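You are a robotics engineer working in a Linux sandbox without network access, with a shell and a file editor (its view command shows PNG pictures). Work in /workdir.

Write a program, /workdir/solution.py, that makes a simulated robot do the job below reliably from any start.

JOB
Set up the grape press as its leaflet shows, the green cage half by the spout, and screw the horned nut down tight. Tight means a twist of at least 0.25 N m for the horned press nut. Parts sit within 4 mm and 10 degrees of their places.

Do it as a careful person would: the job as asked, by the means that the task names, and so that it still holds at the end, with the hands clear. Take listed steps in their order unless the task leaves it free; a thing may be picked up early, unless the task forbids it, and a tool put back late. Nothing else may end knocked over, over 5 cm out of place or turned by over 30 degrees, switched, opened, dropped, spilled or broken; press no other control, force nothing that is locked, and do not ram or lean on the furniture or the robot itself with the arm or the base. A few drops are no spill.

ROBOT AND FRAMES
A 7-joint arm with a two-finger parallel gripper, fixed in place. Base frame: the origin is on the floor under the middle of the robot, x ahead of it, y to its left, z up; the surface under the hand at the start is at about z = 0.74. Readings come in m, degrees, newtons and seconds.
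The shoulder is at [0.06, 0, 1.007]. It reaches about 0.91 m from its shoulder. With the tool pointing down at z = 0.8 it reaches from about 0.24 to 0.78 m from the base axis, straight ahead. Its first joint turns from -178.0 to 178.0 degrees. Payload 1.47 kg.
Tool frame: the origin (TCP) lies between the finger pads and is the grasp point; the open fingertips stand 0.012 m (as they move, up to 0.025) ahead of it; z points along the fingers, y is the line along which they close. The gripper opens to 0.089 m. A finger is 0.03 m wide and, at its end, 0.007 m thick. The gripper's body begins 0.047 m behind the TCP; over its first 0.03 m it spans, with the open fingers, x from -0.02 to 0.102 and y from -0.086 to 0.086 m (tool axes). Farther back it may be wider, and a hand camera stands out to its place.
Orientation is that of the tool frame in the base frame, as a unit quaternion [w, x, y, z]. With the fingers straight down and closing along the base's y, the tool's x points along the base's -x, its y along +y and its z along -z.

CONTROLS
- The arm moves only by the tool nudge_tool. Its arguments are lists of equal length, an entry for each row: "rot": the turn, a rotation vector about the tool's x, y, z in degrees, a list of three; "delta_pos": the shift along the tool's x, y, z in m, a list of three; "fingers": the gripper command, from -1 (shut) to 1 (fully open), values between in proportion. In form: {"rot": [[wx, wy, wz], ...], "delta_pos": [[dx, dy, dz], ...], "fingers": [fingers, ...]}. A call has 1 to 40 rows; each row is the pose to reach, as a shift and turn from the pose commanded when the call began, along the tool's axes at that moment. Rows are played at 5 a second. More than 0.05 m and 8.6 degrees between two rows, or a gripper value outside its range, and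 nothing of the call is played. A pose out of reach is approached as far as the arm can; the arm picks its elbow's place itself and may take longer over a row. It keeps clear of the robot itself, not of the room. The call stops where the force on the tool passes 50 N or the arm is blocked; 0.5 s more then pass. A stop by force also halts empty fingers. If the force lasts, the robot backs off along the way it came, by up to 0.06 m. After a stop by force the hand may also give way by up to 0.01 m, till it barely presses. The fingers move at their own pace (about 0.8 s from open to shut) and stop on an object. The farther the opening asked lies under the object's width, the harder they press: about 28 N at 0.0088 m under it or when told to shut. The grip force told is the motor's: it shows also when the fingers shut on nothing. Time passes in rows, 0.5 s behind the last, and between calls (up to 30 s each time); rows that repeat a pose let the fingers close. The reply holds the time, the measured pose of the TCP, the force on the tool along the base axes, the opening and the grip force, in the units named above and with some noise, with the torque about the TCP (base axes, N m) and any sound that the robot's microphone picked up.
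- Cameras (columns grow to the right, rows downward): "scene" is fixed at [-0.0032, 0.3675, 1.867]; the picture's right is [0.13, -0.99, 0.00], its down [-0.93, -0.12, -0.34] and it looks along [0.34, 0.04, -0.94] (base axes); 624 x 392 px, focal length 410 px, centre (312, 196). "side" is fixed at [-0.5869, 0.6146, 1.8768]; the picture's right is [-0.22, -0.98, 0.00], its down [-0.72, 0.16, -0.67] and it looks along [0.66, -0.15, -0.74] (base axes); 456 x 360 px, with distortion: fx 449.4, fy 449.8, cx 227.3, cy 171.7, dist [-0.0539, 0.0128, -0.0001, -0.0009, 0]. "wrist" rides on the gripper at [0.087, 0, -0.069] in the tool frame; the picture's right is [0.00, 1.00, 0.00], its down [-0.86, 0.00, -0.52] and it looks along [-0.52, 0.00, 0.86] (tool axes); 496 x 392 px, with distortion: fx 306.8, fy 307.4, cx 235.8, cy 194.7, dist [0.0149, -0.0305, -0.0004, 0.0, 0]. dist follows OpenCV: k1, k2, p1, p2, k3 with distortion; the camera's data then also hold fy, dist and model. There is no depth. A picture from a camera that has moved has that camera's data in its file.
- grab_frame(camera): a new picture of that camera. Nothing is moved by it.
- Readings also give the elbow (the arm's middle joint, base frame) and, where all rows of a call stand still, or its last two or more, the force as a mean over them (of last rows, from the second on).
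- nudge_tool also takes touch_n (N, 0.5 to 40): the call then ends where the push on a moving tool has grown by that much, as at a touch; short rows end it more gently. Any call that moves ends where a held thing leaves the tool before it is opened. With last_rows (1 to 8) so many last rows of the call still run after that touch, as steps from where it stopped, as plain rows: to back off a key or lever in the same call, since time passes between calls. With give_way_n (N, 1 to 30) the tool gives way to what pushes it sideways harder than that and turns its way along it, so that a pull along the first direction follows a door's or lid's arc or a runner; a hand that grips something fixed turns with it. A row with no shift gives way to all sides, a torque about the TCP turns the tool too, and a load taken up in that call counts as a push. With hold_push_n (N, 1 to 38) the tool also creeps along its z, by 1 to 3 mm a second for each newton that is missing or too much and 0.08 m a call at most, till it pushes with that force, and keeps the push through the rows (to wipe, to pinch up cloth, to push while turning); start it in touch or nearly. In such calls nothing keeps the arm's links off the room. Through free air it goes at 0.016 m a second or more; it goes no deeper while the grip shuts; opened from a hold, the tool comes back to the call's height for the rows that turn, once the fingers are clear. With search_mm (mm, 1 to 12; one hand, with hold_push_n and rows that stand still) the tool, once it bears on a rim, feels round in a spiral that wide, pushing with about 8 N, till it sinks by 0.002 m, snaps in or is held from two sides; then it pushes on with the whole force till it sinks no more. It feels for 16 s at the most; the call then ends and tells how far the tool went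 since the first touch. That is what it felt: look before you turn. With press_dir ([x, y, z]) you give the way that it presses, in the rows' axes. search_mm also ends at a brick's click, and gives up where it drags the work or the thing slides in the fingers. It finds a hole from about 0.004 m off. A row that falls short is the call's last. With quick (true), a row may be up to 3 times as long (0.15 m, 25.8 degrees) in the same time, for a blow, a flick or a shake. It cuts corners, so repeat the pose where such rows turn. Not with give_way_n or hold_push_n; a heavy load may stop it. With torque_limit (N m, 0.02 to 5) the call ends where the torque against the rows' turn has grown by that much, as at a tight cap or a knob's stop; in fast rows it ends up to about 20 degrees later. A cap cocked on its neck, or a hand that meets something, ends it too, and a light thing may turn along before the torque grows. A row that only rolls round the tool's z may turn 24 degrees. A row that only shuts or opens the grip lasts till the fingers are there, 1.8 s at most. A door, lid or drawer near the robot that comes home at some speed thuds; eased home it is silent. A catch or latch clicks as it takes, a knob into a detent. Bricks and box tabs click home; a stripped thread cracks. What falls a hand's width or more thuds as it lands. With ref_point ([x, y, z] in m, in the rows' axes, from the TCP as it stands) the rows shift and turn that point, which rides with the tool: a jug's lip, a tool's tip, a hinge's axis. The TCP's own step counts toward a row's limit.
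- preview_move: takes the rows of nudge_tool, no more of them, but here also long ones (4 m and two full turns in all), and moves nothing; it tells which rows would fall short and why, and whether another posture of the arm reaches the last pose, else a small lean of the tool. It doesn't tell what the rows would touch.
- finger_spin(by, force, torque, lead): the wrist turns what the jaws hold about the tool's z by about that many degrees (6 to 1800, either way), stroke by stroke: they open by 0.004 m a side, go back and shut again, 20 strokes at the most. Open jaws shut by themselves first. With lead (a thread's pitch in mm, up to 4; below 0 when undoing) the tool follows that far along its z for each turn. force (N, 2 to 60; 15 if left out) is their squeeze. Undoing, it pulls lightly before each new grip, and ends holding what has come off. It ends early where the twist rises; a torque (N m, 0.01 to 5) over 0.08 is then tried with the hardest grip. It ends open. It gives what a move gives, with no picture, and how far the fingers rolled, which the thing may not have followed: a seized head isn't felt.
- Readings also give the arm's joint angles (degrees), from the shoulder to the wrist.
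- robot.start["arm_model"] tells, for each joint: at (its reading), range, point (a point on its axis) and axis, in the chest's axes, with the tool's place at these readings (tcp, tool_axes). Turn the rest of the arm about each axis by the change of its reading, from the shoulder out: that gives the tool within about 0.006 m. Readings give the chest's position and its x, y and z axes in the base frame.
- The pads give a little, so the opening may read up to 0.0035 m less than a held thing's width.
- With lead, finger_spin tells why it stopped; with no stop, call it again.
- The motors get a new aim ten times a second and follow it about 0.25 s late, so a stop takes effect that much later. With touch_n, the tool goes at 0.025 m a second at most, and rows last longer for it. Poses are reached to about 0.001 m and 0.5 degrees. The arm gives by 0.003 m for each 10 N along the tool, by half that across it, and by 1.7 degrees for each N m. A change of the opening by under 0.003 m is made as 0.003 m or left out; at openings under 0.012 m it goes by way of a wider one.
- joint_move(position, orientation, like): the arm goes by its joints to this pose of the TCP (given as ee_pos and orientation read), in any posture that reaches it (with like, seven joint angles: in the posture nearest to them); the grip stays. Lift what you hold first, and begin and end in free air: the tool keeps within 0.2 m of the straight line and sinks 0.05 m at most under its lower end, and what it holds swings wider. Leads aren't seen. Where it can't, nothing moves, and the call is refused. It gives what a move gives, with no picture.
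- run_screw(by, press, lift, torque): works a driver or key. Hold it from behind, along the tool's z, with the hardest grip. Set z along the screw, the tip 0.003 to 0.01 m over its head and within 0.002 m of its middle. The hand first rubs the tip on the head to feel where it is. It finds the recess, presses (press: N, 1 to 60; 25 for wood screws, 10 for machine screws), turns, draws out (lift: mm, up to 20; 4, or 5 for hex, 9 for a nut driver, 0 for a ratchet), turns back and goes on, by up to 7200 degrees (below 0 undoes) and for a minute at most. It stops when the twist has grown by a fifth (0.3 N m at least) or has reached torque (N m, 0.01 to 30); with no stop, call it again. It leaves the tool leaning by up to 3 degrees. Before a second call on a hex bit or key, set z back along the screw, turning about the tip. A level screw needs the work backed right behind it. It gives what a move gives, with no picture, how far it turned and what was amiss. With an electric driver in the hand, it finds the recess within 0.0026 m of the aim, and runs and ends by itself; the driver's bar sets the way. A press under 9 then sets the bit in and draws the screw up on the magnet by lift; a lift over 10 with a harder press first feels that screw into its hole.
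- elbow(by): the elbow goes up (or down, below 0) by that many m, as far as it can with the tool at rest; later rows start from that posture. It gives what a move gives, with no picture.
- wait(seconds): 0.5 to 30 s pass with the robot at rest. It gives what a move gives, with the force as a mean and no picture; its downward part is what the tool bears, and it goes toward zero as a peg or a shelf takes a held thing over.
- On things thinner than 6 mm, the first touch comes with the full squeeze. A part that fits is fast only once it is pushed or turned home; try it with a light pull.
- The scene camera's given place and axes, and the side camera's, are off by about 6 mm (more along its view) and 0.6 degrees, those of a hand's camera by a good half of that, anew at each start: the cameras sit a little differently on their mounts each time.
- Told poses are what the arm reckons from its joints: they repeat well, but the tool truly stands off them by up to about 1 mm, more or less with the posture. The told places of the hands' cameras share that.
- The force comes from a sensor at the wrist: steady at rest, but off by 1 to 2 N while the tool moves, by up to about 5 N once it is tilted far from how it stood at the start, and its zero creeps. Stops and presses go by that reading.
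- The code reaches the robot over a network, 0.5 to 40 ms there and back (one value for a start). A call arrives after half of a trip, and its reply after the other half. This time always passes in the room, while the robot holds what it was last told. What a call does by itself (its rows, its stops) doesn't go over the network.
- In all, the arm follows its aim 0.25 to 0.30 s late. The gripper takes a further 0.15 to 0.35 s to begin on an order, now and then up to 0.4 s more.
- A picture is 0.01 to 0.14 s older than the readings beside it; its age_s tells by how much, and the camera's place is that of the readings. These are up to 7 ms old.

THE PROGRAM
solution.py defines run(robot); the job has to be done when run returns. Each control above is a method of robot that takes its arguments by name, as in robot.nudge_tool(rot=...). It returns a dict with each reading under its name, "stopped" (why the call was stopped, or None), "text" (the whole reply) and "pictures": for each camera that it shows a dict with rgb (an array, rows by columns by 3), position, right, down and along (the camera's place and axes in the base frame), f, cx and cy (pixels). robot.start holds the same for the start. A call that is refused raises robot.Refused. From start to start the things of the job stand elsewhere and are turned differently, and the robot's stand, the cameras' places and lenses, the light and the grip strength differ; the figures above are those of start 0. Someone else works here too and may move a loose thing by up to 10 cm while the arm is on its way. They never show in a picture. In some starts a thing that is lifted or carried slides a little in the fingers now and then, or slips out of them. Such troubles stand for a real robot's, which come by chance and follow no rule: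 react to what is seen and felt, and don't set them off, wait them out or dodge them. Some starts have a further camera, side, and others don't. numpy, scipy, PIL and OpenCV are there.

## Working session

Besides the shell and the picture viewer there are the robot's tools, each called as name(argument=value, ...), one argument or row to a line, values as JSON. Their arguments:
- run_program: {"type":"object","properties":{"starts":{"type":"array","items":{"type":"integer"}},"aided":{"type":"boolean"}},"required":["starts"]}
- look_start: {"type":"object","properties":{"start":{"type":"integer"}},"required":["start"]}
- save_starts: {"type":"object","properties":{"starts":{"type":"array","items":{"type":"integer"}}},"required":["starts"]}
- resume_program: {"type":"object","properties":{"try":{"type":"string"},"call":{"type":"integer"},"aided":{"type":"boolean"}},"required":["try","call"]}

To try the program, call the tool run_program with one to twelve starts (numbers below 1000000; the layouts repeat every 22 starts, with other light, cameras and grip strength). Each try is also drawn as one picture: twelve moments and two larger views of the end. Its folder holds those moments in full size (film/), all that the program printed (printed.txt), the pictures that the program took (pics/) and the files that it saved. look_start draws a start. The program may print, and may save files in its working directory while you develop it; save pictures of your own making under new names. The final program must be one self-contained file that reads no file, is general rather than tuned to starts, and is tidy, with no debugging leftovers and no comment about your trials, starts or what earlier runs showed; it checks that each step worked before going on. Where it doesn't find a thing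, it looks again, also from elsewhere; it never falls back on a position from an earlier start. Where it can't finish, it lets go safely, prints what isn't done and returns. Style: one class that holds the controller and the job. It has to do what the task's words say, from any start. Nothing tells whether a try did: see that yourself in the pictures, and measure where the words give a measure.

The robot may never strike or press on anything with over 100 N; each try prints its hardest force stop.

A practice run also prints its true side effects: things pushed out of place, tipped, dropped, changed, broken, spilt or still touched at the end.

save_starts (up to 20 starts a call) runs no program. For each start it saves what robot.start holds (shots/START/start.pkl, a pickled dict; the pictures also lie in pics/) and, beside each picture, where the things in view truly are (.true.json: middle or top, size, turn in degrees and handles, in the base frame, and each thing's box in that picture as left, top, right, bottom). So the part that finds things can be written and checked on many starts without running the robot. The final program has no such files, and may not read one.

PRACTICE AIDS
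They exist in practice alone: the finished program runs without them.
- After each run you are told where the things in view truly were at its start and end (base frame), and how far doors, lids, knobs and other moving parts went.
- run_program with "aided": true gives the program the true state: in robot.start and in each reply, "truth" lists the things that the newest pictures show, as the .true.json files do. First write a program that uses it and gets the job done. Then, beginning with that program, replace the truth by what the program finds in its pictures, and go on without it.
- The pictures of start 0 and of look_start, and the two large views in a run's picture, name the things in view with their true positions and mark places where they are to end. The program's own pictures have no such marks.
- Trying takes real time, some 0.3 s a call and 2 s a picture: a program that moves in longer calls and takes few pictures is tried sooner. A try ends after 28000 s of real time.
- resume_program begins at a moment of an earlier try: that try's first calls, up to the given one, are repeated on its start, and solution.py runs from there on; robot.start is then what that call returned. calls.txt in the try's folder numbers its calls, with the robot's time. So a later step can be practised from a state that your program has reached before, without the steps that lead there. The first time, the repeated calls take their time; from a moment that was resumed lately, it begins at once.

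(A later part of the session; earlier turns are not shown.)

View /workdir/v/a.png

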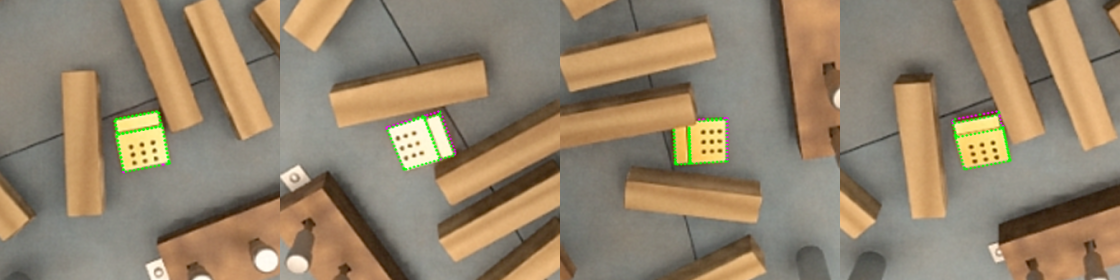

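```bash
cd /workdir && ls && wc -l src/* && cat src/a_geometry.py
```

```text
D7.npy
ba.py
build.py
core.py
delta7.npy
dims.py
dims2.py
dims3.py
dims4.py
exp.py
explore_hand.py
geo.py
hand.py
leaf.py
lg.sh
lib_explore.py
m7.py
mos.py
off.py
pics
runs
sheet.py
shots
sm.py
solution.py
src
src_bak1
src_bak2
st.py
start0
t1.py
t2.py
t3.py
t4.py
t5.py
t6.py
t7.py
t8.py
t9.py
v
x1.py
x2.py
x3.py
x4.py
   389 src/a_geometry.py
   133 src/b_vision.py
   256 src/c_find.py
   127 src/d_plan.py
   819 src/e_job.py
    89 src/t_survey.py
   176 src/z_dev.py
  1989 total
"""Sets up the grape press as its leaflet shows and screws the horned nut down tight.

Every part is known by a small model of its edges. The wrist camera finds the parts, and the
models are fitted to its pictures before each grasp, in the hand and after each placing.
Models are written in mm, poses are 4 x 4 matrices in m, and angles are in degrees.
"""
from functools import lru_cache
from itertools import islice
from types import SimpleNamespace as Bag

import cv2
import numpy as np
from numpy.linalg import inv, norm
from scipy.ndimage import maximum_filter1d
from scipy.spatial import ConvexHull
from scipy.spatial.transform import Rotation

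MM = 0.001


# ---------------------------------------------------------------- poses

def frame(x=0.0, y=0.0, z=0.0, yaw=0.0, pitch=0.0, roll=0.0):
    """A pose from a place in mm and three angles."""
    pose = np.eye(4)
    pose[:3, :3] = Rotation.from_euler("ZYX", [yaw, pitch, roll], degrees=True).as_matrix()
    pose[:3, 3] = np.array([x, y, z]) * MM
    return pose


def twist(x):
    """A pose from a shift in mm and a rotation vector."""
    pose = np.eye(4)
    pose[:3, :3] = cv2.Rodrigues(np.radians(x[3:6]))[0]
    pose[:3, 3] = np.asarray(x[:3]) * MM
    return pose


def untwist(pose):
    return np.r_[pose[:3, 3] / MM, Rotation.from_matrix(pose[:3, :3]).as_rotvec(degrees=True)]


def shifted(pose, by):
    """The pose moved along the base axes by so many mm."""
    return frame(*by) @ pose


def raised(pose, mm):
    return shifted(pose, (0, 0, mm))


def downward(x, y, z, yaw=0.0, lean=0.0):
    """A tool pose pointing down, its camera toward yaw, its wrist leaning to the camera's side."""
    return frame(x, y, z, yaw, lean, 180)


def apply(pose, points):
    return np.asarray(points) @ pose[:3, :3].T + pose[:3, 3]


def level(pose, about):
    """The pose set upright by a turn about one of its own places, which is given as a pose."""
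    upright = frame(yaw=heading(pose[:, 0]))
    upright[:3, 3] = apply(pose, about[:3, 3]) - apply(upright, about[:3, 3])
    return upright


def unit(v):
    return v / (norm(v, axis=-1, keepdims=True) + 1e-12)


def between(p, q, spacing):
    return np.linspace(p, q, int(norm(q - p) / spacing) + 2)


def heading(v):
    return np.degrees(np.arctan2(v[1], v[0]))


def tilt(pose):
    return np.degrees(np.arccos(np.clip(pose[2, 2], -1, 1)))


def wrap(angle, period=360):
    return (angle + period / 2) % period - period / 2


def polar(r, angles, z=0.0, at=(0, 0)):
    a = np.radians(np.atleast_1d(angles))
    return np.c_[at[0] + r * np.cos(a), at[1] + r * np.sin(a), np.full(len(a), z)]


# ---------------------------------------------------------------- models
# A model is a list of pieces. An "edge" piece holds samples of [point, direction, radius]; a
# radius makes the sample the outline of a round body. A "solid" piece is a convex body.

def line(p, q, r=0.0):
    p, q = np.array(p, float), np.array(q, float)
    n = max(3, round(norm(q - p) / 3))
    points = np.linspace(p, q, 2 * n + 1)[1::2]
    return [("edge", np.c_[points, np.tile(unit(q - p), (n, 1)), np.full(n, r)])]


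def path(*points):
    return [piece for p, q in zip(points, points[1:]) for piece in line(p, q)]


def arc(r, z, at=(0, 0), span=(0, 360)):
    turn = span[1] - span[0]
    n = round(max(r * np.radians(turn) / 3, turn / 22))
    a = np.linspace(*span, 2 * n + 1)[1::2]
    return [("edge", np.c_[polar(r, a, z, at), polar(1, a + 90), np.zeros(n)])]


def rod(p, q, r):
    return line(p, q, r) + line(p, q, -r)


def solid(points):
    return [("solid", np.array(points, float))]


def ball(centre, r):
    axes = polar(1, np.arange(0, 360, 30))
    body = np.r_[axes, axes[:, [0, 2, 1]], axes[:, [2, 0, 1]]] * r + centre
    return [("edge", np.c_[np.tile(centre, (12, 1)), axes, np.full(12, r)])] + solid(body)


def column(r, z0, z1, at=(0, 0), span=(0, 360)):
    a = np.linspace(*span, 25)
    return solid(np.r_[polar(r, a, z0, at), polar(r, a, z1, at)])


def drum(r, z0, z1, at=(0, 0)):
    return arc(r, z0, at) + arc(r, z1, at) + rod((*at, z0), (*at, z1), r) + column(r, z0, z1, at)


def corners(x, y, z, yaw=0.0):
    ring = [(x[0], y[0]), (x[1], y[0]), (x[1], y[1]), (x[0], y[1])]
    return apply(frame(yaw=yaw), [(*corner, height) for height in z for corner in ring])


def slab(x, y, z, yaw=0.0):
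    return solid(corners(x, y, z, yaw))


def box(x, y, z, yaw=0.0):
    c = corners(x, y, z, yaw)
    posts = [piece for p, q in zip(c[:4], c[4:]) for piece in line(p, q)]
    return path(*c[:4], c[0]) + path(*c[4:], c[4]) + posts + solid(c)


def surface(body, spacing):
    """Points spread over the faces of a convex body."""
    faces = body.points[ConvexHull(body.points).simplices]
    return np.vstack([between(a, end, spacing) for a, b, c in faces for end in between(b, c, spacing)])


def thinned(points, cell):
    return points[np.sort(np.unique(points // cell, axis=0, return_index=True)[1])]


def shape(pieces):
    """Turns pieces into edge samples, convex bodies and points all over them, in m."""
    edges = np.vstack([a for kind, a in pieces if kind == "edge"] + [np.zeros((0, 7))])
    bodies = []
    for points in (a * MM for kind, a in pieces if kind == "solid"):
        planes = np.unique(ConvexHull(points).equations.round(6), axis=0)
        middle = (points.min(0) + points.max(0)) / 2
        bodies.append(Bag(points=points, planes=planes, middle=middle,
                          radius=norm(points - middle, axis=1).max()))
    edges = edges * [MM, MM, MM, 1, 1, 1, MM]
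    points = thinned(np.vstack([edges[:, :3], *(surface(body, 9 * MM) for body in bodies)]), 3 * MM)
    return Bag(edges=edges, bodies=bodies, points=points, middle=(points.min(0) + points.max(0)) / 2)


FLOOR, SPINDLE_TOP = 36.2, 182


def press_model():
    """The base: the origin is on the table under the spindle, x points to the spout."""
    top = 51.3
    m = arc(106, top, span=(11.4, 348.6)) + arc(100.7, top, span=(7.7, 352.3))
    m += arc(98.8, FLOOR, span=(7.7, 352.3)) + column(105, 31.5, FLOOR)
    for a in range(18, 350, 12):
        m += slab((101, 105.7), (-11, 11), (31.5, top), a)
    for s in (1, -1):
        rim = [(104, 20.9), (140, 20.9), (140, 13.4), (120.6, 13.4), (120.6, 17.7), (115.5, 17.7),
               (115.5, 13.4), (100, 13.4)]
        m += path(*[(x, s * y, top) for x, y in rim])
        m += path((104, s * 13.4, FLOOR), (140, s * 13.4, FLOOR), (140, s * 13.4, top))
        m += path((104, s * 20.9, 32), (140, s * 20.9, 32), (140, s * 20.9, top))
        m += slab((100, 140), (s * 13.4, s * 20.9), (32, top))
    m += line((140, -13.4, FLOOR), (140, 13.4, FLOOR)) + line((140, -20.9, 32), (140, 20.9, 32))
    m += slab((100, 140), (-20.9, 20.9), (32, FLOOR))
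    m += arc(5.4, SPINDLE_TOP) + rod((0, 0, FLOOR), (0, 0, SPINDLE_TOP - 3), 7.7)
    m += column(7.7, FLOOR, SPINDLE_TOP)
    for foot in polar(106, (60, 180, 300)):
        m += arc(16.8, 5, foot[:2]) + column(16.8, 0, 5, foot[:2])
    for stud in polar(87.5, (40, 140, 220, 320)):
        m += column(3.5, FLOOR, FLOOR + 8, stud[:2])
    return m


def board_model():
    """The origin is the middle of the notch, x points to the knob."""
    m = column(68, 0, 14, span=(-89, 89))
    for z in (0, 14):
        m += arc(68, z, span=(-89, 89)) + arc(14, z, span=(-86, 86))
        m += line((1, 14, z), (1, 68, z)) + line((1, -14, z), (1, -68, z))
    m += line((1, 68, 0), (1, 68, 14)) + line((1, -68, 0), (1, -68, 14))
    return m + drum(8.8, 26, 33, (42, 0)) + arc(6.5, 14, (42, 0)) + column(6.5, 14, 26, (42, 0))


def cage_model(lug):
    """The origin is on the cage's axis, x points to the middle of the wall."""
    m = []
    for k in range(10):
        c = corners((72, 80), (-10, 10), (0, 82), (k - 4.5) * 18)
        m += path(*c[4:], c[4]) + line(c[1], c[2]) + line(c[0], c[3]) + solid(c)
        for i in {0: (0, 1), 9: (2, 3)}.get(k, ()):
            m += line(c[i], c[i + 4])
    for z in (12, 24, 60, 72):
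        m += arc(82.4, z, span=(-80, 80))
    for y in (96, -96):
        m += drum(8, lug, lug + 20, (0, y)) + arc(3.7, lug + 20, (0, y))
    return m


def nut_model():
    m = drum(19, 3, 20.4) + arc(16, 23.4) + arc(8.35, 23.4) + column(16, 0, 23.4)
    for s in (1, -1):
        m += rod((s * 19, 0, 13.4), (s * 32, 0, 13.4), 5.4) + ball((s * 47, 0, 31.5), 7.7)
        m += rod((s * 38, 0, 16), (s * 42, 0, 22), 5.4) + slab((s * 19, s * 42), (-4, 4), (9, 18))
    return m


def pin_model():
    m = arc(6.5, 77) + rod((0, 0, 66), (0, 0, 75), 8) + column(8, 66, 76)
    m += arc(6.5, 46.6) + rod((0, 0, 46.6), (0, 0, 62), 6.5) + column(6.5, 46.6, 66)
    return m + rod((0, 0, 3), (0, 0, 46.6), 3) + column(3, 0, 46.6)


SHAPES = {name: shape(model) for name, model in dict(
    press=press_model(),
    rack=box((-67, 67), (-24, 24), (0, 30)),
    strainer=box((-2.9, 2.9), (-16.2, 16.2), (28, 39)) + box((-1.55, 1.55), (-17, 17), (0, 28)),
    sleeve=drum(12, 0, 60) + arc(8.5, 60),
    board=board_model(),
    block=box((-49.85, 49.85), (-11.85, 11.85), (0, 24)),
    black=cage_model(23),
    green=cage_model(45),
    pin=pin_model(),
    plate=(box((-42, 42), (-24, 24), (0, 9)) + arc(21, 9) + arc(18, 20) + arc(8.9, 20)
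           + column(18, 9, 20)),
    ring=drum(17.7, 0, 9) + arc(8.6, 9),
    nut=nut_model(),
).items()}


# ---------------------------------------------------------------- the hand

CAMERA = frame(86.6, 0, -69.8, pitch=-31.17) @ frame(yaw=90)
OPEN = 88.9
OPEN_FINGERS = shape([piece for s in (1, -1) for piece in (
    line((-14.2, s * 44.45, 7), (-14.2, s * 44.45, -17))
    + line((-10, s * 44.45, 10.2), (11, s * 44.45, 10.2))
    + path(*[(14, s * y, 11.6) for y in (47, 48, 49, 50)])
    + line((16, s * 51.5, 7), (16, s * 51.5, -5)))])


def fingertip(opening):
    """How far the fingertips stand ahead of the TCP at this opening, in mm."""
    return np.sqrt(55 ** 2 - (opening / 2 - 9) ** 2) - 29.9


@lru_cache(maxsize=None)
def hand_shape(opening):
    """The gripper and its camera in the tool frame, with points spread over their faces."""
    h, t = opening / 2, fingertip(opening)
    elbow = (52 + 0.76 * h, -37 - 0.7 * h)
    m = []
    for s in (1, -1):
        for half, section in (
                (15.7, [(h, t), (h + 7, t), (h + 7, t - 42), (h, t - 42)]),
                (8.5, [(h + 7, t - 9), (h + 13, t - 9), (h + 13, t - 42), (h + 7, t - 42)]),
                (14.5, [(h, t - 42), (h + 14, t - 40), elbow, (45, -90), (12, -75)])):
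            m += solid([(x, s * y, z) for x in (-half, half) for y, z in section])
    fingers = shape(m)
    m += solid(np.r_[corners((-22, 31), (-51, 51), [-44]), corners((-39, 39), (-47, 47), [-150])])
    m += slab((-59, -30), (-19, 19), (-119, -78)) + slab((70, 108), (-23, 23), (-99, -63))
    m += slab((30, 80), (-12, 12), (-125, -77)) + slab((-45, 45), (-45, 45), (-230, -150))
    tips = [body.points for body in fingers.bodies] + [surface(body, 4 * MM) for body in fingers.bodies]
    points = np.vstack([*tips, shape(m).points])
    return Bag(fingers=fingers, points=thinned(points, np.where(points[:, 2:] > -20 * MM, 2.5, 7) * MM))


def gap(points, things, limit=30.0, overhangs=False):
    """How near the points come to the things, in mm (below 0 inside, at most limit).

    The room under a thing counts as taken, as it is for what comes from above, unless
    overhangs is set.
    """
    for thing in things:
        normals_of = thing.pose[:3, :3].T
        for body in thing.shape.bodies:
            middle = apply(thing.pose, body.middle)
            near = points[norm(points[:, :2] - middle[:2], axis=1) < body.radius + max(limit, 0) * MM]
            if len(near):
                normals = body.planes[:, :3] @ normals_of
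                distance = (near - thing.pose[:3, 3]) @ normals.T + body.planes[:, 3]
                sides = overhangs | (normals[:, 2] > -0.7)
                limit = min(limit, distance[:, sides].max(1).min() / MM)
    return limit


def relief(things, middle, margin, cell=3 * MM, size=440):
    """Gives a function that tells the height of what stands under points, or margin cells from them."""
    low = middle[:2] - cell * size / 2
    heights = np.full((size, size), middle[2], np.float32)
    for thing, body in ((thing, body) for thing in things for body in thing.shape.bodies):
        points, mask = apply(thing.pose, body.points), np.zeros((size, size), np.uint8)
        rim = ((points[:, :2] - low) / cell)[:, ::-1].round().astype(np.int32)
        i, j = np.nonzero(cv2.fillConvexPoly(mask, cv2.convexHull(rim), 1))
        normals = body.planes[:, :3] @ thing.pose[:3, :3].T
        up = normals[:, 2] > 0.2
        under = np.c_[np.c_[i, j] * cell + low, np.zeros(len(i))] - thing.pose[:3, 3]
        tops = -(under @ normals[up].T + body.planes[up, 3]) / normals[up, 2]
        heights[i, j] = np.maximum(heights[i, j], tops.min(1, initial=points[:, 2].max()))
    heights = cv2.dilate(heights, cv2.getStructuringElement(cv2.MORPH_ELLIPSE, (2 * margin + 1,) * 2))

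    def height(points):
        cells = np.clip(((points[..., :2] - low) / cell).round().astype(int), 0, size - 1)
        return heights[cells[..., 0], cells[..., 1]]

    return height


# ---------------------------------------------------------------- the arm

def arm_from(start):
    model, chest = start["arm_model"], np.array(start["chest position"])
    tool = np.eye(4)
    tool[:3, :3] = Rotation.from_matrix(np.transpose(model["tool_axes"])).as_matrix()
    tool[:3, 3] = chest + model["tcp"]
    return Bag(at=np.array(model["at"]), limits=np.array(model["range"]), tool=tool,
               points=chest + model["point"], axes=unit(np.array(model["axis"])), known={})


def bearing(arm, place):
    return heading(place - arm.points[0])


def posture(arm, pose):
    """The joint angles, with the elbow up, that reach the pose with some reserve; else None."""
    key = (pose.round(4) + 0.0).tobytes()
    if key not in arm.known:
        arm.known[key] = solve_posture(arm, pose)
    return arm.known[key]


def forward(arm, angles):
    """The tool's pose at these joint angles, and a point and the axis of each joint."""
    chain, joints = np.eye(4), []
    for point, axis, turn in zip(arm.points, arm.axes, angles - arm.at):
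        joints.append((apply(chain, point), chain[:3, :3] @ axis))
        joint = twist(np.r_[0, 0, 0, axis * turn])
        joint[:3, 3] = point - joint[:3, :3] @ point
        chain = chain @ joint
    return chain @ arm.tool, np.array(joints)


def solve_posture(arm, pose):
    facing = bearing(arm, pose[:3, 3])
    angles = np.array([facing, 10, 0, 80, 0, 90, wrap(facing - heading(pose[:3, 0]))])
    free = [0, 1, 3, 4, 5, 6]
    for _ in range(15):
        now, joints = forward(arm, angles)
        error = np.r_[pose[:3, 3] - now[:3, 3],
                      Rotation.from_matrix(pose[:3, :3] @ now[:3, :3].T).as_rotvec()]
        if norm(error) < 1e-4:
            angles[6] = wrap(angles[6])
            inside = (angles > arm.limits[:, 0] + 5) & (angles < arm.limits[:, 1] - 5)
            return angles if inside.all() and 30 < angles[3] < 163 and angles[5] > 12 else None
        points, axes = joints[free].transpose(1, 0, 2)
        slopes = np.c_[np.cross(axes, now[:3, 3] - points), axes].T
        step = np.degrees(np.linalg.solve(slopes.T @ slopes + 1e-6 * np.eye(6), slopes.T @ error))
        angles[free] += step * min(1, 25 / abs(step).max())
    return None
```

```bash
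cd /workdir && cat src/d_plan.py
```

```text
# ---------------------------------------------------------------- the leaflet's steps and the grips

def step(label, name, x=0.0, y=0.0, z=FLOOR, yaw=0.0, entry=0.0, lobby=(0, 0, 12)):
    """A part's seat in the press's frame. entry: how far above the seat it begins to go in;
    lobby: from where it comes to that point (x leads away from the spindle)."""
    away = heading((x, y)) if x or y else yaw
    return Bag(label=label, name=name, seat=frame(x, y, z, yaw), entry=entry,
               lobby=apply(frame(yaw=away), lobby) + (0, 0, entry))


BOARD_TOP = FLOOR + 14
PLATE_SEAT = BOARD_TOP + 3 * 24
NUT_SEAT = PLATE_SEAT + 29
THREAD_TOP = 163
STEPS = [
    step("strainer in the spout", "strainer", x=118.05, entry=15),
    step("sleeve on the spindle", "sleeve", entry=SPINDLE_TOP - FLOOR),
    step("back board", "board", yaw=180, lobby=(14, 0, 24)),
    step("front board", "board", lobby=(14, 0, 24)),
    *[step(f"block of layer {layer + 1}", "block", *polar(27, side + 90 * layer)[0, :2],
           z=BOARD_TOP + 24 * layer, yaw=90 * layer, lobby=(10, 0, 14))
      for layer in range(3) for side in (90, 270)],
    step("black cage half", "black", yaw=180, lobby=(8, 0, 28)),
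    step("green cage half", "green", lobby=(12, 0, 28)),
    step("first pin", "pin", y=96, z=FLOOR + 18.4, entry=46.6),
    step("second pin", "pin", y=-96, z=FLOOR + 18.4, entry=46.6),
    step("pressure plate", "plate", z=PLATE_SEAT, yaw=90, entry=SPINDLE_TOP - PLATE_SEAT),
    step("thrust ring", "ring", z=PLATE_SEAT + 20, entry=SPINDLE_TOP - PLATE_SEAT - 20),
    step("horned nut", "nut", z=THREAD_TOP, entry=SPINDLE_TOP - THREAD_TOP),
]


def grip(point, width, yaw, depth, lean=0.0, side=0.0, cost=0.0):
    """A way to hold a part: its point lies between the pads, depth behind their ends and side
    toward the camera. tool and pads are poses in the part's frame."""
    pads = downward(*point, yaw, lean)
    return Bag(tool=pads @ frame(-side, 0, depth - fingertip(width)), pads=pads, width=width,
               cost=cost + abs(lean) / 30)


def grips(name):
    """The ways to hold this part with which it can be seated, each with a cost."""
    around, both = range(0, 360, 15), (0, 180)
    if name == "strainer":
        return ([grip((0, 0, 33), 8, yaw + 90, 15) for yaw in both]
                + [grip((-2.5, 0, 36), 33, 180, 3, lean, -12, 4) for lean in (32, 38)])
    if name == "sleeve":
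        return ([grip((0, 0, 50), 24, yaw, 9, lean, -4) for yaw in around for lean in (28, 33)]
                + [grip((0, 0, 50), 24, 180, 8, lean, -9, 4) for lean in (38, 45)])
    if name == "board":
        return [grip((42, 0, 29.5), 17.6, yaw, 13 - abs(lean) / 6, lean, cost=abs(wrap(yaw)) / 90)
                for yaw in around for lean in (8, 16, -10, -20, -30, -38)]
    if name == "block":
        return [grip((*polar(out, yaw)[0, :2], 20), 24, yaw, depth - 4, lean, cost=(19 - depth) / 5)
                for yaw in both for depth in (19, 14, 11, 8)
                for out, lean in ((40, 0), (35, 8), (29, 16), (40, -15), (-40, 0), (0, 0), (0, -20))]
    if name in ("green", "black"):
        return [grip((*polar(76.5, a)[0, :2], 72), 11, a + 90 + yaw, 12, lean, cost=abs(a) / 18)
                for a in (0, 9, -9, 27, -27, 45, -45) for yaw in both
                for lean in (0, -15, 15, -30, 30)]
    if name == "pin":
        return ([grip((0, 0, 71), 16, yaw, 17, side=side) for yaw in around for side in (5, -5)]
                + [grip((0, 0, 71), 16, 180, 4.5, lean, -11, 4) for lean in (40, 47, 54)])
    if name == "plate":
        return [grip((0, 0, 5), 48, yaw, 3.5) for yaw in both]
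    if name == "ring":
        return [grip((0, 0, 5), 36, yaw, 3.5) for yaw in around]
    return [grip((0, 0, 12), 38, yaw, 9.5) for yaw in both]


def rough_grips(name):
    """Ways to hold a part from any side, good enough to move it from where it lies badly."""
    around = range(0, 180, 30)
    pinches = dict(
        strainer=[((-2.5, 0, 26), 34, 0), ((0, 0, 33), 8, 90)],
        sleeve=[((0, 0, z), 24, 0) for z in (10, 30, 50)],
        board=[((42, 0, 29.5), 17.6, yaw) for yaw in around],
        block=[((x, 0, 13), 24, 0) for x in (0, -22, 22, -42, 42)],
        pin=[((0, 0, 71), 16, 0), ((0, 0, 55), 13, 0), ((0, 0, 30), 6, 0)],
        plate=[((x, 0, 5), 48, 0) for x in (0, -30, 30)],
        ring=[((0, 0, 5), 36, yaw) for yaw in around],
        nut=[((0, 0, 12), 38, 0)],
    ).get(name) or [((*polar(76.5, a)[0, :2], z), 11, a + 90) for a in range(-81, 82, 18) for z in (10, 72)]
    middle = SHAPES[name].middle / MM
    ways = []
    for point, width, yaw in pinches:
        for flip, lean in ((flip, lean) for flip in (0, 180) for lean in range(-180, 180, 15)):
            for depth, side in ((depth, side) for depth in (11, 7, 4.2, 1.8) for side in (0, 11, -11)):
                ways.append(grip(point, width, yaw + flip, depth, lean, side))
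                ways[-1].cost = 12 / (depth + 2) + abs(side) / 20 + norm(point - middle) / 60
    return ways


# The tilts at which a part may be left on the table, the best first. All other parts are flat
# and fall upright even from a steep tilt.
SET_DOWNS = dict(pin=(86,), strainer=(85,), sleeve=(0, 90), black=(0, 20), green=(0, 20))


def tipped(way, angle):
    """The turn that tilts a part by this angle so that the grip comes more from above."""
    axis = unit(np.cross((0, 0, 1), way.tool[:3, 2]) + way.tool[:3, 1] * 1e-3)
    return twist(np.r_[0, 0, 0, axis * angle])


def from_above(name, turn, way):
    """Whether a grip comes from above and clears the table, with the part turned like this on it."""
    pose = turn @ way.tool
    return pose[2, 2] < -0.55 and (apply(pose, hand_shape(round(way.width)).points)[:, 2].min()
                                   > apply(turn, SHAPES[name].points)[:, 2].min() + 0.8 * MM)


def turns(name):
    """The turns about its own axis that leave a part looking the same."""
    return range(0, 360, KINDS[name].period or 15)


def sits(name, pose, seat, leniency=1.0):
    """Whether a part at this pose is well within the tolerance of its seat."""
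    middle = SHAPES[name].middle
    off = (apply(inv(seat) @ pose, middle) - middle) / MM
    period = KINDS[name].period
    turned = wrap(heading((inv(seat) @ pose)[:, 0]), period) if period else 0
    if name == "nut":
        off[2], turned = max(off[2], 0), 0
    return max(norm(off) / 3.3, abs(turned) / 7.5, tilt(inv(seat) @ pose) / 6) < leniency
```

```bash
cd /workdir && sed -n 1,420p src/e_job.py
```

```text
# ---------------------------------------------------------------- the controller and the job

CRUISE = 235    # mm over the table at which the hand and its load clear everything
LEEWAY = 21     # mm that a carried part keeps over what is under it
TIGHT = 0.5     # N m
MISHAPS = 8    # so many are made good before the job is given up


class PressJob:
    def __init__(self, robot):
        self.robot = robot
        self.arm = arm_from(robot.start)
        self.take_reading(robot.start)
        self.aim = self.tool    # the pose last commanded
        self.fingers = OPEN     # the opening asked, in mm
        self.mount = CAMERA     # the wrist camera in the tool frame
        self.table = 0.74
        self.press = None
        self.area = None        # the bounds of the table top that is known
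        self.things = []        # all that is known to stand on the table or in the press
        self.held = None
        self.slots = {}         # for each kind, the slot of the rack that was emptied last
        self.focus = None       # where the part in work was last known to be
        self.grips = lru_cache(None)(grips)    # kept, so that their costs can follow how they fare
        self.rough_grips = lru_cache(None)(rough_grips)
        self.tight = False

    # ------------------------------------------------------------ moving

    def take_reading(self, reply):
        self.reading = reply
        self.width = reply["gripper_width"] / MM
        self.tool = np.eye(4)
        self.tool[:3, :3] = Rotation.from_quat(np.roll(reply["orientation"], -1)).as_matrix()
        self.tool[:3, 3] = reply["ee_pos"]

    def call(self, control, **arguments):
        """Works a control and tells why it was stopped, if it was."""
        try:
            self.take_reading(getattr(self.robot, control)(**arguments))
        except self.robot.Refused:
            return "refused"
        if self.held:
            self.focus = apply(self.tool @ self.held.in_hand, self.held.shape.middle)
            if self.width < self.held.way.width - 5 or "left the tool" in str(self.reading["stopped"]):
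                name, self.held, self.aim = self.held.name, None, self.tool
                raise RuntimeError(f"the {name} slipped out of the fingers")
        return self.reading["stopped"]

    def play(self, poses, **options):
        """Plays tool poses as the rows of one call and tells why it was stopped, if it was."""
        rows = np.array([untwist(inv(self.aim) @ pose) for pose in poses])
        stopped = self.call("nudge_tool", rot=rows[:, 3:].tolist(), delta_pos=(rows[:, :3] * MM).tolist(),
                            fingers=[float(2 * self.fingers / OPEN - 1)] * len(rows), **options)
        if stopped or "hold_push_n" in options:
            line = np.linspace(0, 1, 400)[:, None] * rows[-1]
            reached = line[norm(line - untwist(inv(self.aim) @ self.tool), axis=1).argmin()]
            poses = [self.aim @ twist(reached)]
        self.aim = poses[-1] if norm(untwist(inv(poses[-1]) @ self.tool)) < 4 else self.tool
        return stopped

    def glide(self, goals, stride=25.0, **options):
        """Goes straight from goal to goal, stride mm a row, and tells why it was stopped, if it was."""
        poses = []
        for start, goal in zip([self.aim, *goals], goals):
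            way = untwist(inv(start) @ goal)
            n = int(max(norm(way[:3]) / stride, norm(way[3:]) / 7)) + 1
            poses += [start @ twist(way * (k + 1) / n) for k in range(n)]
        for first in range(0, len(poses), 40):
            stopped = self.play(poses[first:first + 40], **options)
            if stopped:
                return stopped
        return None

    def move(self, goal, stride=25.0, **options):
        return self.glide([goal], stride, **options)

    def go(self, goal, stride=25.0, **options):
        """Like move, but the way has to be free."""
        stopped = self.move(goal, stride, **options)
        if stopped or norm(self.tool[:3, 3] - goal[:3, 3]) > 6 * MM:
            raise RuntimeError(f"the hand did not get to its place ({stopped or 'out of reach'})")

    def trimmed(self, goal):
        """The pose to command so that the tool, which stands a little off its aim, meets the goal."""
        return shifted(goal, (self.aim - self.tool)[:3, 3] / MM)

    def set_fingers(self, opening):
        self.fingers = min(opening, OPEN)
        self.play([self.aim] * 4)

    def hand_points(self, pose, opening):
        return apply(pose, hand_shape(round(opening)).points)

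    def load_points(self, pose):
        """Points on the hand and on what it holds, with the tool at this pose."""
        points = self.hand_points(pose, self.width)
        if self.held:
            points = np.r_[points, apply(pose @ self.held.in_hand, self.held.shape.points)]
        return points

    def ascent(self, pose):
        """The way from this pose to cruising height: straight up as far as the arm reaches, and
        from there drawn toward the robot. Gives the corner and the end of that way."""
        climb = max(0, CRUISE - (self.load_points(pose)[:, 2].min() - self.table) / MM)
        inward = polar(1, bearing(self.arm, pose[:3, 3]) + 180)[0]
        above = [raised(pose, mm) for mm in np.arange(climb, 0, -10)]
        drawn = [shifted(pose, inward * pull + (0, 0, climb)) for pull in (*range(0, 240, 20), -30, -60)]
        return [next((p for p in poses if posture(self.arm, p) is not None), pose)
                for poses in (above, drawn)]

    def follow(self, poses, **options):
        for pose in poses:
            if norm(pose[:3, 3] - self.aim[:3, 3]) > 3 * MM:
                self.go(pose, **options)

    def reach(self, pose):
        angles = posture(self.arm, pose)
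        if angles is None:
            raise RuntimeError("a place is out of reach")
        return angles

    def swing(self, goal, splits=3):
        """Goes to a high pose by the joints; a way that would dip too low is split and raised."""
        angles = self.reach(goal)
        way = [forward(self.arm, a)[0] for a in np.linspace(self.reading["joint angles"], angles, 11)]
        turn = np.roll(Rotation.from_matrix(goal[:3, :3]).as_quat(), 1)
        if min(gap(self.load_points(pose), self.things) for pose in way[1:-1]) > 15 or not splits:
            stopped = self.call("joint_move", position=goal[:3, 3].tolist(), orientation=turn.tolist(),
                                like=angles.tolist())
            self.aim = self.tool if stopped else goal
            if not stopped:
                return
            if stopped != "refused" or not splits:
                raise RuntimeError(f"the arm did not get to its place ({stopped})")
        self.swing(self.ascent(way[5])[1], splits - 1)
        self.swing(goal, splits - 1)

    def travel(self, goal):
        """Goes up, over at cruising height and feels its way down to the goal."""
        self.follow(self.ascent(self.aim))
        corner, high = self.ascent(goal)
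        self.swing(high)
        self.follow([corner, goal], touch_n=10)

    def low_ways(self, goal):
        """Curved ways for the held part to the tool pose goal, each as low as the things under
        it allow. The lowest and shortest come first: there a part that slips does least harm."""
        angles = np.array(self.reading["joint angles"])
        change = self.reach(goal) - angles
        middle = apply(self.held.in_hand, self.held.shape.middle)
        first, last = apply(self.aim, middle), apply(goal, middle)
        n = int(max(norm(last - first) / (14 * MM), norm(change[4:]) / 4.5)) + 6
        t = np.linspace(0, 1, n)[:, None]
        points = self.load_points(np.eye(4))
        points = thinned(points[points[:, 2] > -0.17] - middle, 7 * MM)
        height = relief(self.things, self.press.pose[:3, 3], 2)
        bends = np.r_[[(0, 0, 0)], polar(0.15, range(0, 360, 45))]
        options = []
        for turning in (t, np.minimum(1, t / 0.7), np.maximum(0, t - 0.3) / 0.7):
            turns_by = np.array([forward(self.arm, angles + change * k)[0][:3, :3] for k in turning])
            cloud = (turns_by @ points.T).transpose(0, 2, 1).astype(np.float32)
            for bend, last_bend in ((a, b) for a in bends for b in bends):
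                way = first + (last - first) * t + 3 * t * (1 - t) * ((1 - t) * bend + t * last_bend)
                floor = (height(cloud + way[:, None]) - cloud[..., 2]).max(1)
                way[:, 2] = maximum_filter1d(floor, 3) + LEEWAY * MM
                unknown = (way[:, :2] @ self.area[:, :2].T + self.area[:, 2]).max(1) > 0.01
                risk = way[:, 2] + cloud[..., 2].min(1) - self.table + 0.04 + unknown
                options.append((norm(np.gradient(way, axis=0), axis=1) @ risk, way, turns_by))
        for _, way, turns_by in sorted(options, key=lambda option: option[0]):
            poses = np.tile(np.eye(4), (n, 1, 1))
            poses[:, :3, :3], poses[:, :3, 3] = turns_by, way - turns_by @ middle
            yield list(poses)

    def carry(self, goal):
        """Takes the held part to the tool pose goal, low and slowly where the arm can."""
        for poses in self.low_ways(goal):
            if all(posture(self.arm, pose) is not None for pose in poses[::3]):
                poses[-1][2, 3] = max(poses[-1][2, 3], goal[2, 3])
                stopped = self.glide(poses, 22)
                if stopped:
                    raise RuntimeError(f"the {self.held.name} did not get to its place ({stopped})")
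                return
        self.travel(self.ascent(goal)[0])

    # ------------------------------------------------------------ seeing

    def snap(self):
        self.call("wait", seconds=0.5)
        picture = self.robot.grab_frame(camera="wrist")["pictures"]["wrist"]
        view = make_view(picture, self.reading["ee_pos"], self.width)
        view.pose = view.tool @ self.mount
        return view

    def look_at(self, place, distance=0.36, turn=0, leans=(-31, -20, -10, 0, -42)):
        """Takes a picture of a place from above; gives a list of the one view, or an empty one."""
        for lean in leans:
            pose = downward(0, 0, 0, bearing(self.arm, place) + turn, lean)
            camera = pose @ CAMERA
            pose[:3, 3] = place - camera[:3, 2] * distance - camera[:3, 3]
            angles = posture(self.arm, pose)
            if angles is not None and angles[3] < 152:
                self.travel(pose)
                return [self.snap()]
        return []

    def add(self, name, pose, model=None):
        """Notes a thing; its task is the step that it fulfils, once it does."""
        thing = Bag(name=name, pose=pose, shape=model or SHAPES[name], task=None)
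        self.things.append(thing)
        return thing

    def forget(self, thing):
        self.things = self.others(thing)

    def others(self, thing):
        return [other for other in self.things if other is not thing]

    def find_press(self):
        """Takes hints from the fixed cameras, then looks along the table until the press shows."""
        hints = [candidates("press", [make_view(picture)], self.table, 1)[0]
                 for name, picture in self.robot.start["pictures"].items() if name != "wrist"]
        places = [pose[:3, 3] for _, pose in sorted(hints, key=lambda hint: -hint[0])]
        start = bearing(self.arm, self.tool[:3, 3])
        places += list(polar(0.55, start + np.array([0, 35, -35, 70, -70, 105, -105]), self.table,
                             self.arm.points[0]))
        for place in places:
            for _ in range(2):
                views = self.look_at(place, 0.45)
                if not views:
                    break
                likeness, pose = candidates("press", views, self.table, 1)[0]
                centred = norm(pose[:3, 3] - place) < 0.06
                if likeness > 1.3 and centred:
                    return pose, views
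                if centred or likeness < 0.6:
                    break
                place = pose[:3, 3]
        raise RuntimeError("the press base was not found")

    def calibrate(self, press, views):
        """Finds the press and the wrist camera's true mount together, from views all round."""
        for turn, lean in ((-140, 0), (-60, -35), (20, 0), (80, -31), (150, -10)):
            views += self.look_at(press[:3, 3] + (0, 0, 0.05), 0.33, turn, (lean, lean - 12))
        steady = Bag(**{**vars(views[0]), "tool": None, "tone": np.mean([v.tone for v in views], 0)})
        fingers = (steady, OPEN_FINGERS, [])
        fit = fit_edges([fingers], lambda x: [inv(CAMERA @ twist(x))], [4, 4, 4, 0, 0, 0],
                        (24, 16, 10, 6, 4, 3, 2))
        mount = CAMERA @ twist(fit.x)
        views[0].pose = views[0].tool @ mount
        press = fit_part("press", press, views[:1], [], [8, 8, 4, 0, 0, 3], (8, 6, 4, 3, 2)).pose
        trusted = views
        for slack, reaches in ((0.1, (10, 8, 6, 4, 3, 2)), (0.4, (4, 3, 2)), (0.4, (3, 2, 2))):
            def poses(x):
                camera = mount @ twist(x[6:12])
                cameras = [shifted(view.tool @ camera, error)
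                           for view, error in zip(trusted, x[12:].reshape(-1, 3))]
                return [inv(camera)] + [inv(pose) @ press @ twist(x[:6]) for pose in cameras]

            spread = [6, 6, 6, 0, 0, 3] + [2] * 3 + [0.5] * 3 + [slack] * 3 * len(trusted)
            fit = fit_edges([fingers] + [(view, SHAPES["press"], []) for view in trusted],
                            poses, spread, reaches)
            press, mount = press @ twist(fit.x[:6]), mount @ twist(fit.x[6:12])
            good = fit.support[1:] > max(0.45, 0.7 * fit.support[1:].max())
            trusted = views if len(trusted) < len(views) else [v for v, ok in zip(views, good) if ok]
        if good.sum() < 4:
            raise RuntimeError("the pictures of the press base do not agree")
        self.mount, self.table = mount, press[2, 3]
        self.press = self.add("press", press)
        for view in views:
            view.pose = view.tool @ mount
        return views

    def missing(self):
        known = [thing.name for thing in self.things]
        return [name for name, part in KINDS.items() if known.count(name) < part.count]

    def refit(self, thing, views, slack=2.0):
        """Fits a part to the views, leaving it at rest on what it lies on."""
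        upright = tilt(thing.pose) < 8
        lean = 2 if upright and thing.name in RACKED else 0
        spread = [slack, slack, 0.4, lean, lean, slack if KINDS[thing.name].period or not upright else 0]
        return fit_part(thing.name, thing.pose, views, self.others(thing), spread)

    def settled(self, name, pose):
        """The pose set exactly on the table, if the part stands there."""
        foot = self.table + KINDS[name].foot * MM
        if tilt(pose) < 4 and abs(pose[2, 3] - foot) < 3.5 * MM:
            pose = level(pose, frame(*SHAPES[name].middle / MM))
            pose[2, 3] = foot
        return pose

    def detect(self, views):
        """Adds the parts that are missing so far and show in the views."""
        for name in self.missing():
            part, found = KINDS[name], []
            for likeness, pose in candidates(name, views, self.table, part.count + 3):
                if likeness < part.proof - 0.9:
                    continue
                starts = (0, 18, -18) if name in ("green", "black") else (0,)
                fit = max((self.refit(Bag(name=name, pose=pose @ frame(yaw=yaw)), views, 3)
                           for yaw in starts), key=lambda fit: fit.mean)
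                if len(starts) == 1 or (greenness(fit.pose, views) > 0.25) == (name == "green"):
                    found.append((likeness + fit.mean, fit.pose))
            core = np.vstack([(body.points + body.middle) / 2 for body in SHAPES[name].bodies])
            for proof, pose in sorted(found, key=lambda item: -item[0]):
                rivals = [thing for thing in self.things if thing.name != "rack"
                          or name not in RACKED]
                free = gap(apply(pose, core), rivals, overhangs=True) > 0
                if proof > part.proof and free and name in self.missing():
                    self.add(name, self.settled(name, pose))

    def survey(self, views):
        """Looks over the table round the press until every part is found."""
        first = [(120, -330), (-70, -330), (-90, -170), (130, -90), (140, 110), (-20, 190),
                 (-50, 350), (130, 330)]
        further = [(200, 0), (40, 500), (-180, 330), (-200, 0), (-200, -330), (40, -500)]
        for spots in (first, further):
            for x, y in spots:
                views += self.look_at(apply(self.press.pose, (x * MM, y * MM, 0)))
            if not any(thing.name == "leaflet" for thing in self.things):
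                sheet = leaflet_shape(views, self.press.pose)
                if sheet:
                    self.add("leaflet", self.press.pose, sheet)
            self.review(views)
            self.detect(views)
            if not self.missing():
                break
        for x, y in first if self.missing() else ():
            self.search(views, apply(self.press.pose, (x * MM, y * MM, 0)))
        if self.area is None:
            known = [apply(t.pose, t.shape.points)[:, :2] for t in self.things if t.name != "leaflet"]
            self.area = ConvexHull(np.vstack(known)).equations

    def review(self, views):
        """Checks the loose parts against new views and forgets those that have gone."""
        for thing in self.loose():
            fit = self.refit(thing, views)
            if fit.count.sum() > 30:
                thing.pose = self.settled(thing.name, np.r_[fit.pose[:2], thing.pose[2:3], fit.pose[3:]])
                if fit.mean < 0.4:
                    self.forget(thing)

    def search(self, views, place):
        """Hunts round the place for the missing parts, however they may lie."""
        place = np.r_[place[:2], self.table]
        views = [view for view in views if in_sight(view, apply(inv(view.pose), [place]))[0]]
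        views = sorted(views, key=lambda view: -unit(place - view.pose[:3, 3]) @ view.pose[:3, 2])[:5]
        for name in self.missing() if len(views) > 1 else ():
            while name in self.missing() and name in RESTS:
                seats = [self.press.pose @ task.seat for task in self.to_do() if task.name == name]
                fit = hunt(name, views, self.things, place, seats[:1])[0]
                if fit.proof < 0.45:
                    break
                self.add(name, self.settled(name, fit.pose))

    def check_seated(self, views):
        """Finds the seated parts again that the views do not show in their places."""
        for thing in [thing for thing in self.things if thing.task]:
            fit = self.refit(thing, views)
            if fit.mean < 0.45 and fit.count.sum() > 0.5 * len(thing.shape.edges):
                place = np.r_[thing.pose[:2, 3], self.table]
                best = hunt(thing.name, views, self.others(thing), place, [thing.pose])[0]
                fit = best if best.proof > 0.45 else fit
            if fit.mean > 0.45 and fit.count.sum() > 0.5 * len(thing.shape.edges):
                if not sits(thing.name, fit.pose, self.press.pose @ thing.task.seat, 1.15):
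                    thing.pose, thing.task = fit.pose, None

    def look_round(self, place):
        """Views of one place from several sides."""
        views = []
        for turn, lean in ((0, -31), (80, -5), (-80, -5), (0, -55), (0, -5), (50, -20), (-50, -20), (0, -45)):
            if len(views) < 4:
                views += self.look_at(place, 0.33, turn, (lean, lean - 10))
        return views

    def loose(self):
        return [thing for thing in self.things if thing.name in RESTS and not thing.task]

    # ------------------------------------------------------------ planning

    def room(self, pose, opening, things, approach=None):
        """The hand's clearance in mm at this pose and all the way up from it; with an approach,
        on the way to that place beside it and up from there."""
        points = self.hand_points(pose, opening)
        if points[:, 2].min() < self.table + 0.8 * MM:
            return -1.0
        if approach is None:
            return gap(points, things, 6.0)
        clear = gap(points + approach * MM, things, 6.0)
        for share in (0, 0.3, 0.6):
            clear = gap(points + approach * MM * share, things, clear, overhangs=True) if clear > 0 else clear
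        return clear

    def pick_plan(self, thing, way, others):
        """How to take the thing with this grip: the tool's pose, the opening, the approach if it
        is not from straight above, and a cost."""
        pose = thing.pose @ way.tool
        if pose[2, 2] > -0.55 or abs(pose[2, 1]) > 0.6 or self.room(pose, way.width + 5, []) < 0:
            return None
        points = self.hand_points(pose, way.width + 5)
        if gap(points, [*others, thing], 1, overhangs=True) < 0.5:
            return None
        if posture(self.arm, pose) is None or posture(self.arm, raised(pose, 95)) is None:
            return None
        sideways = unit(np.cross(pose[:3, 1], (0, 0, 1)))
        for approach in (None, -35 * pose[:3, 2], *(sideways * mm for mm in (20, -20, 40, -40))):
            options = []
            for play in (7, 4.5, 2.5):
                clear = min(self.room(pose, way.width + 2 * play, others, approach),
                            self.room(pose, way.width, others, approach))
                if self.room(pose, way.width + 2 * play, [thing], approach) > 0:
                    options.append((min(clear, play), play))
                if clear >= play:
                    break
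            clear, play = max(options, default=(0, 0))
            if clear >= 0.5:
                cost = way.cost + 6 / clear + 6 * abs(pose[2, 1]) + 2 * (approach is not None)
```

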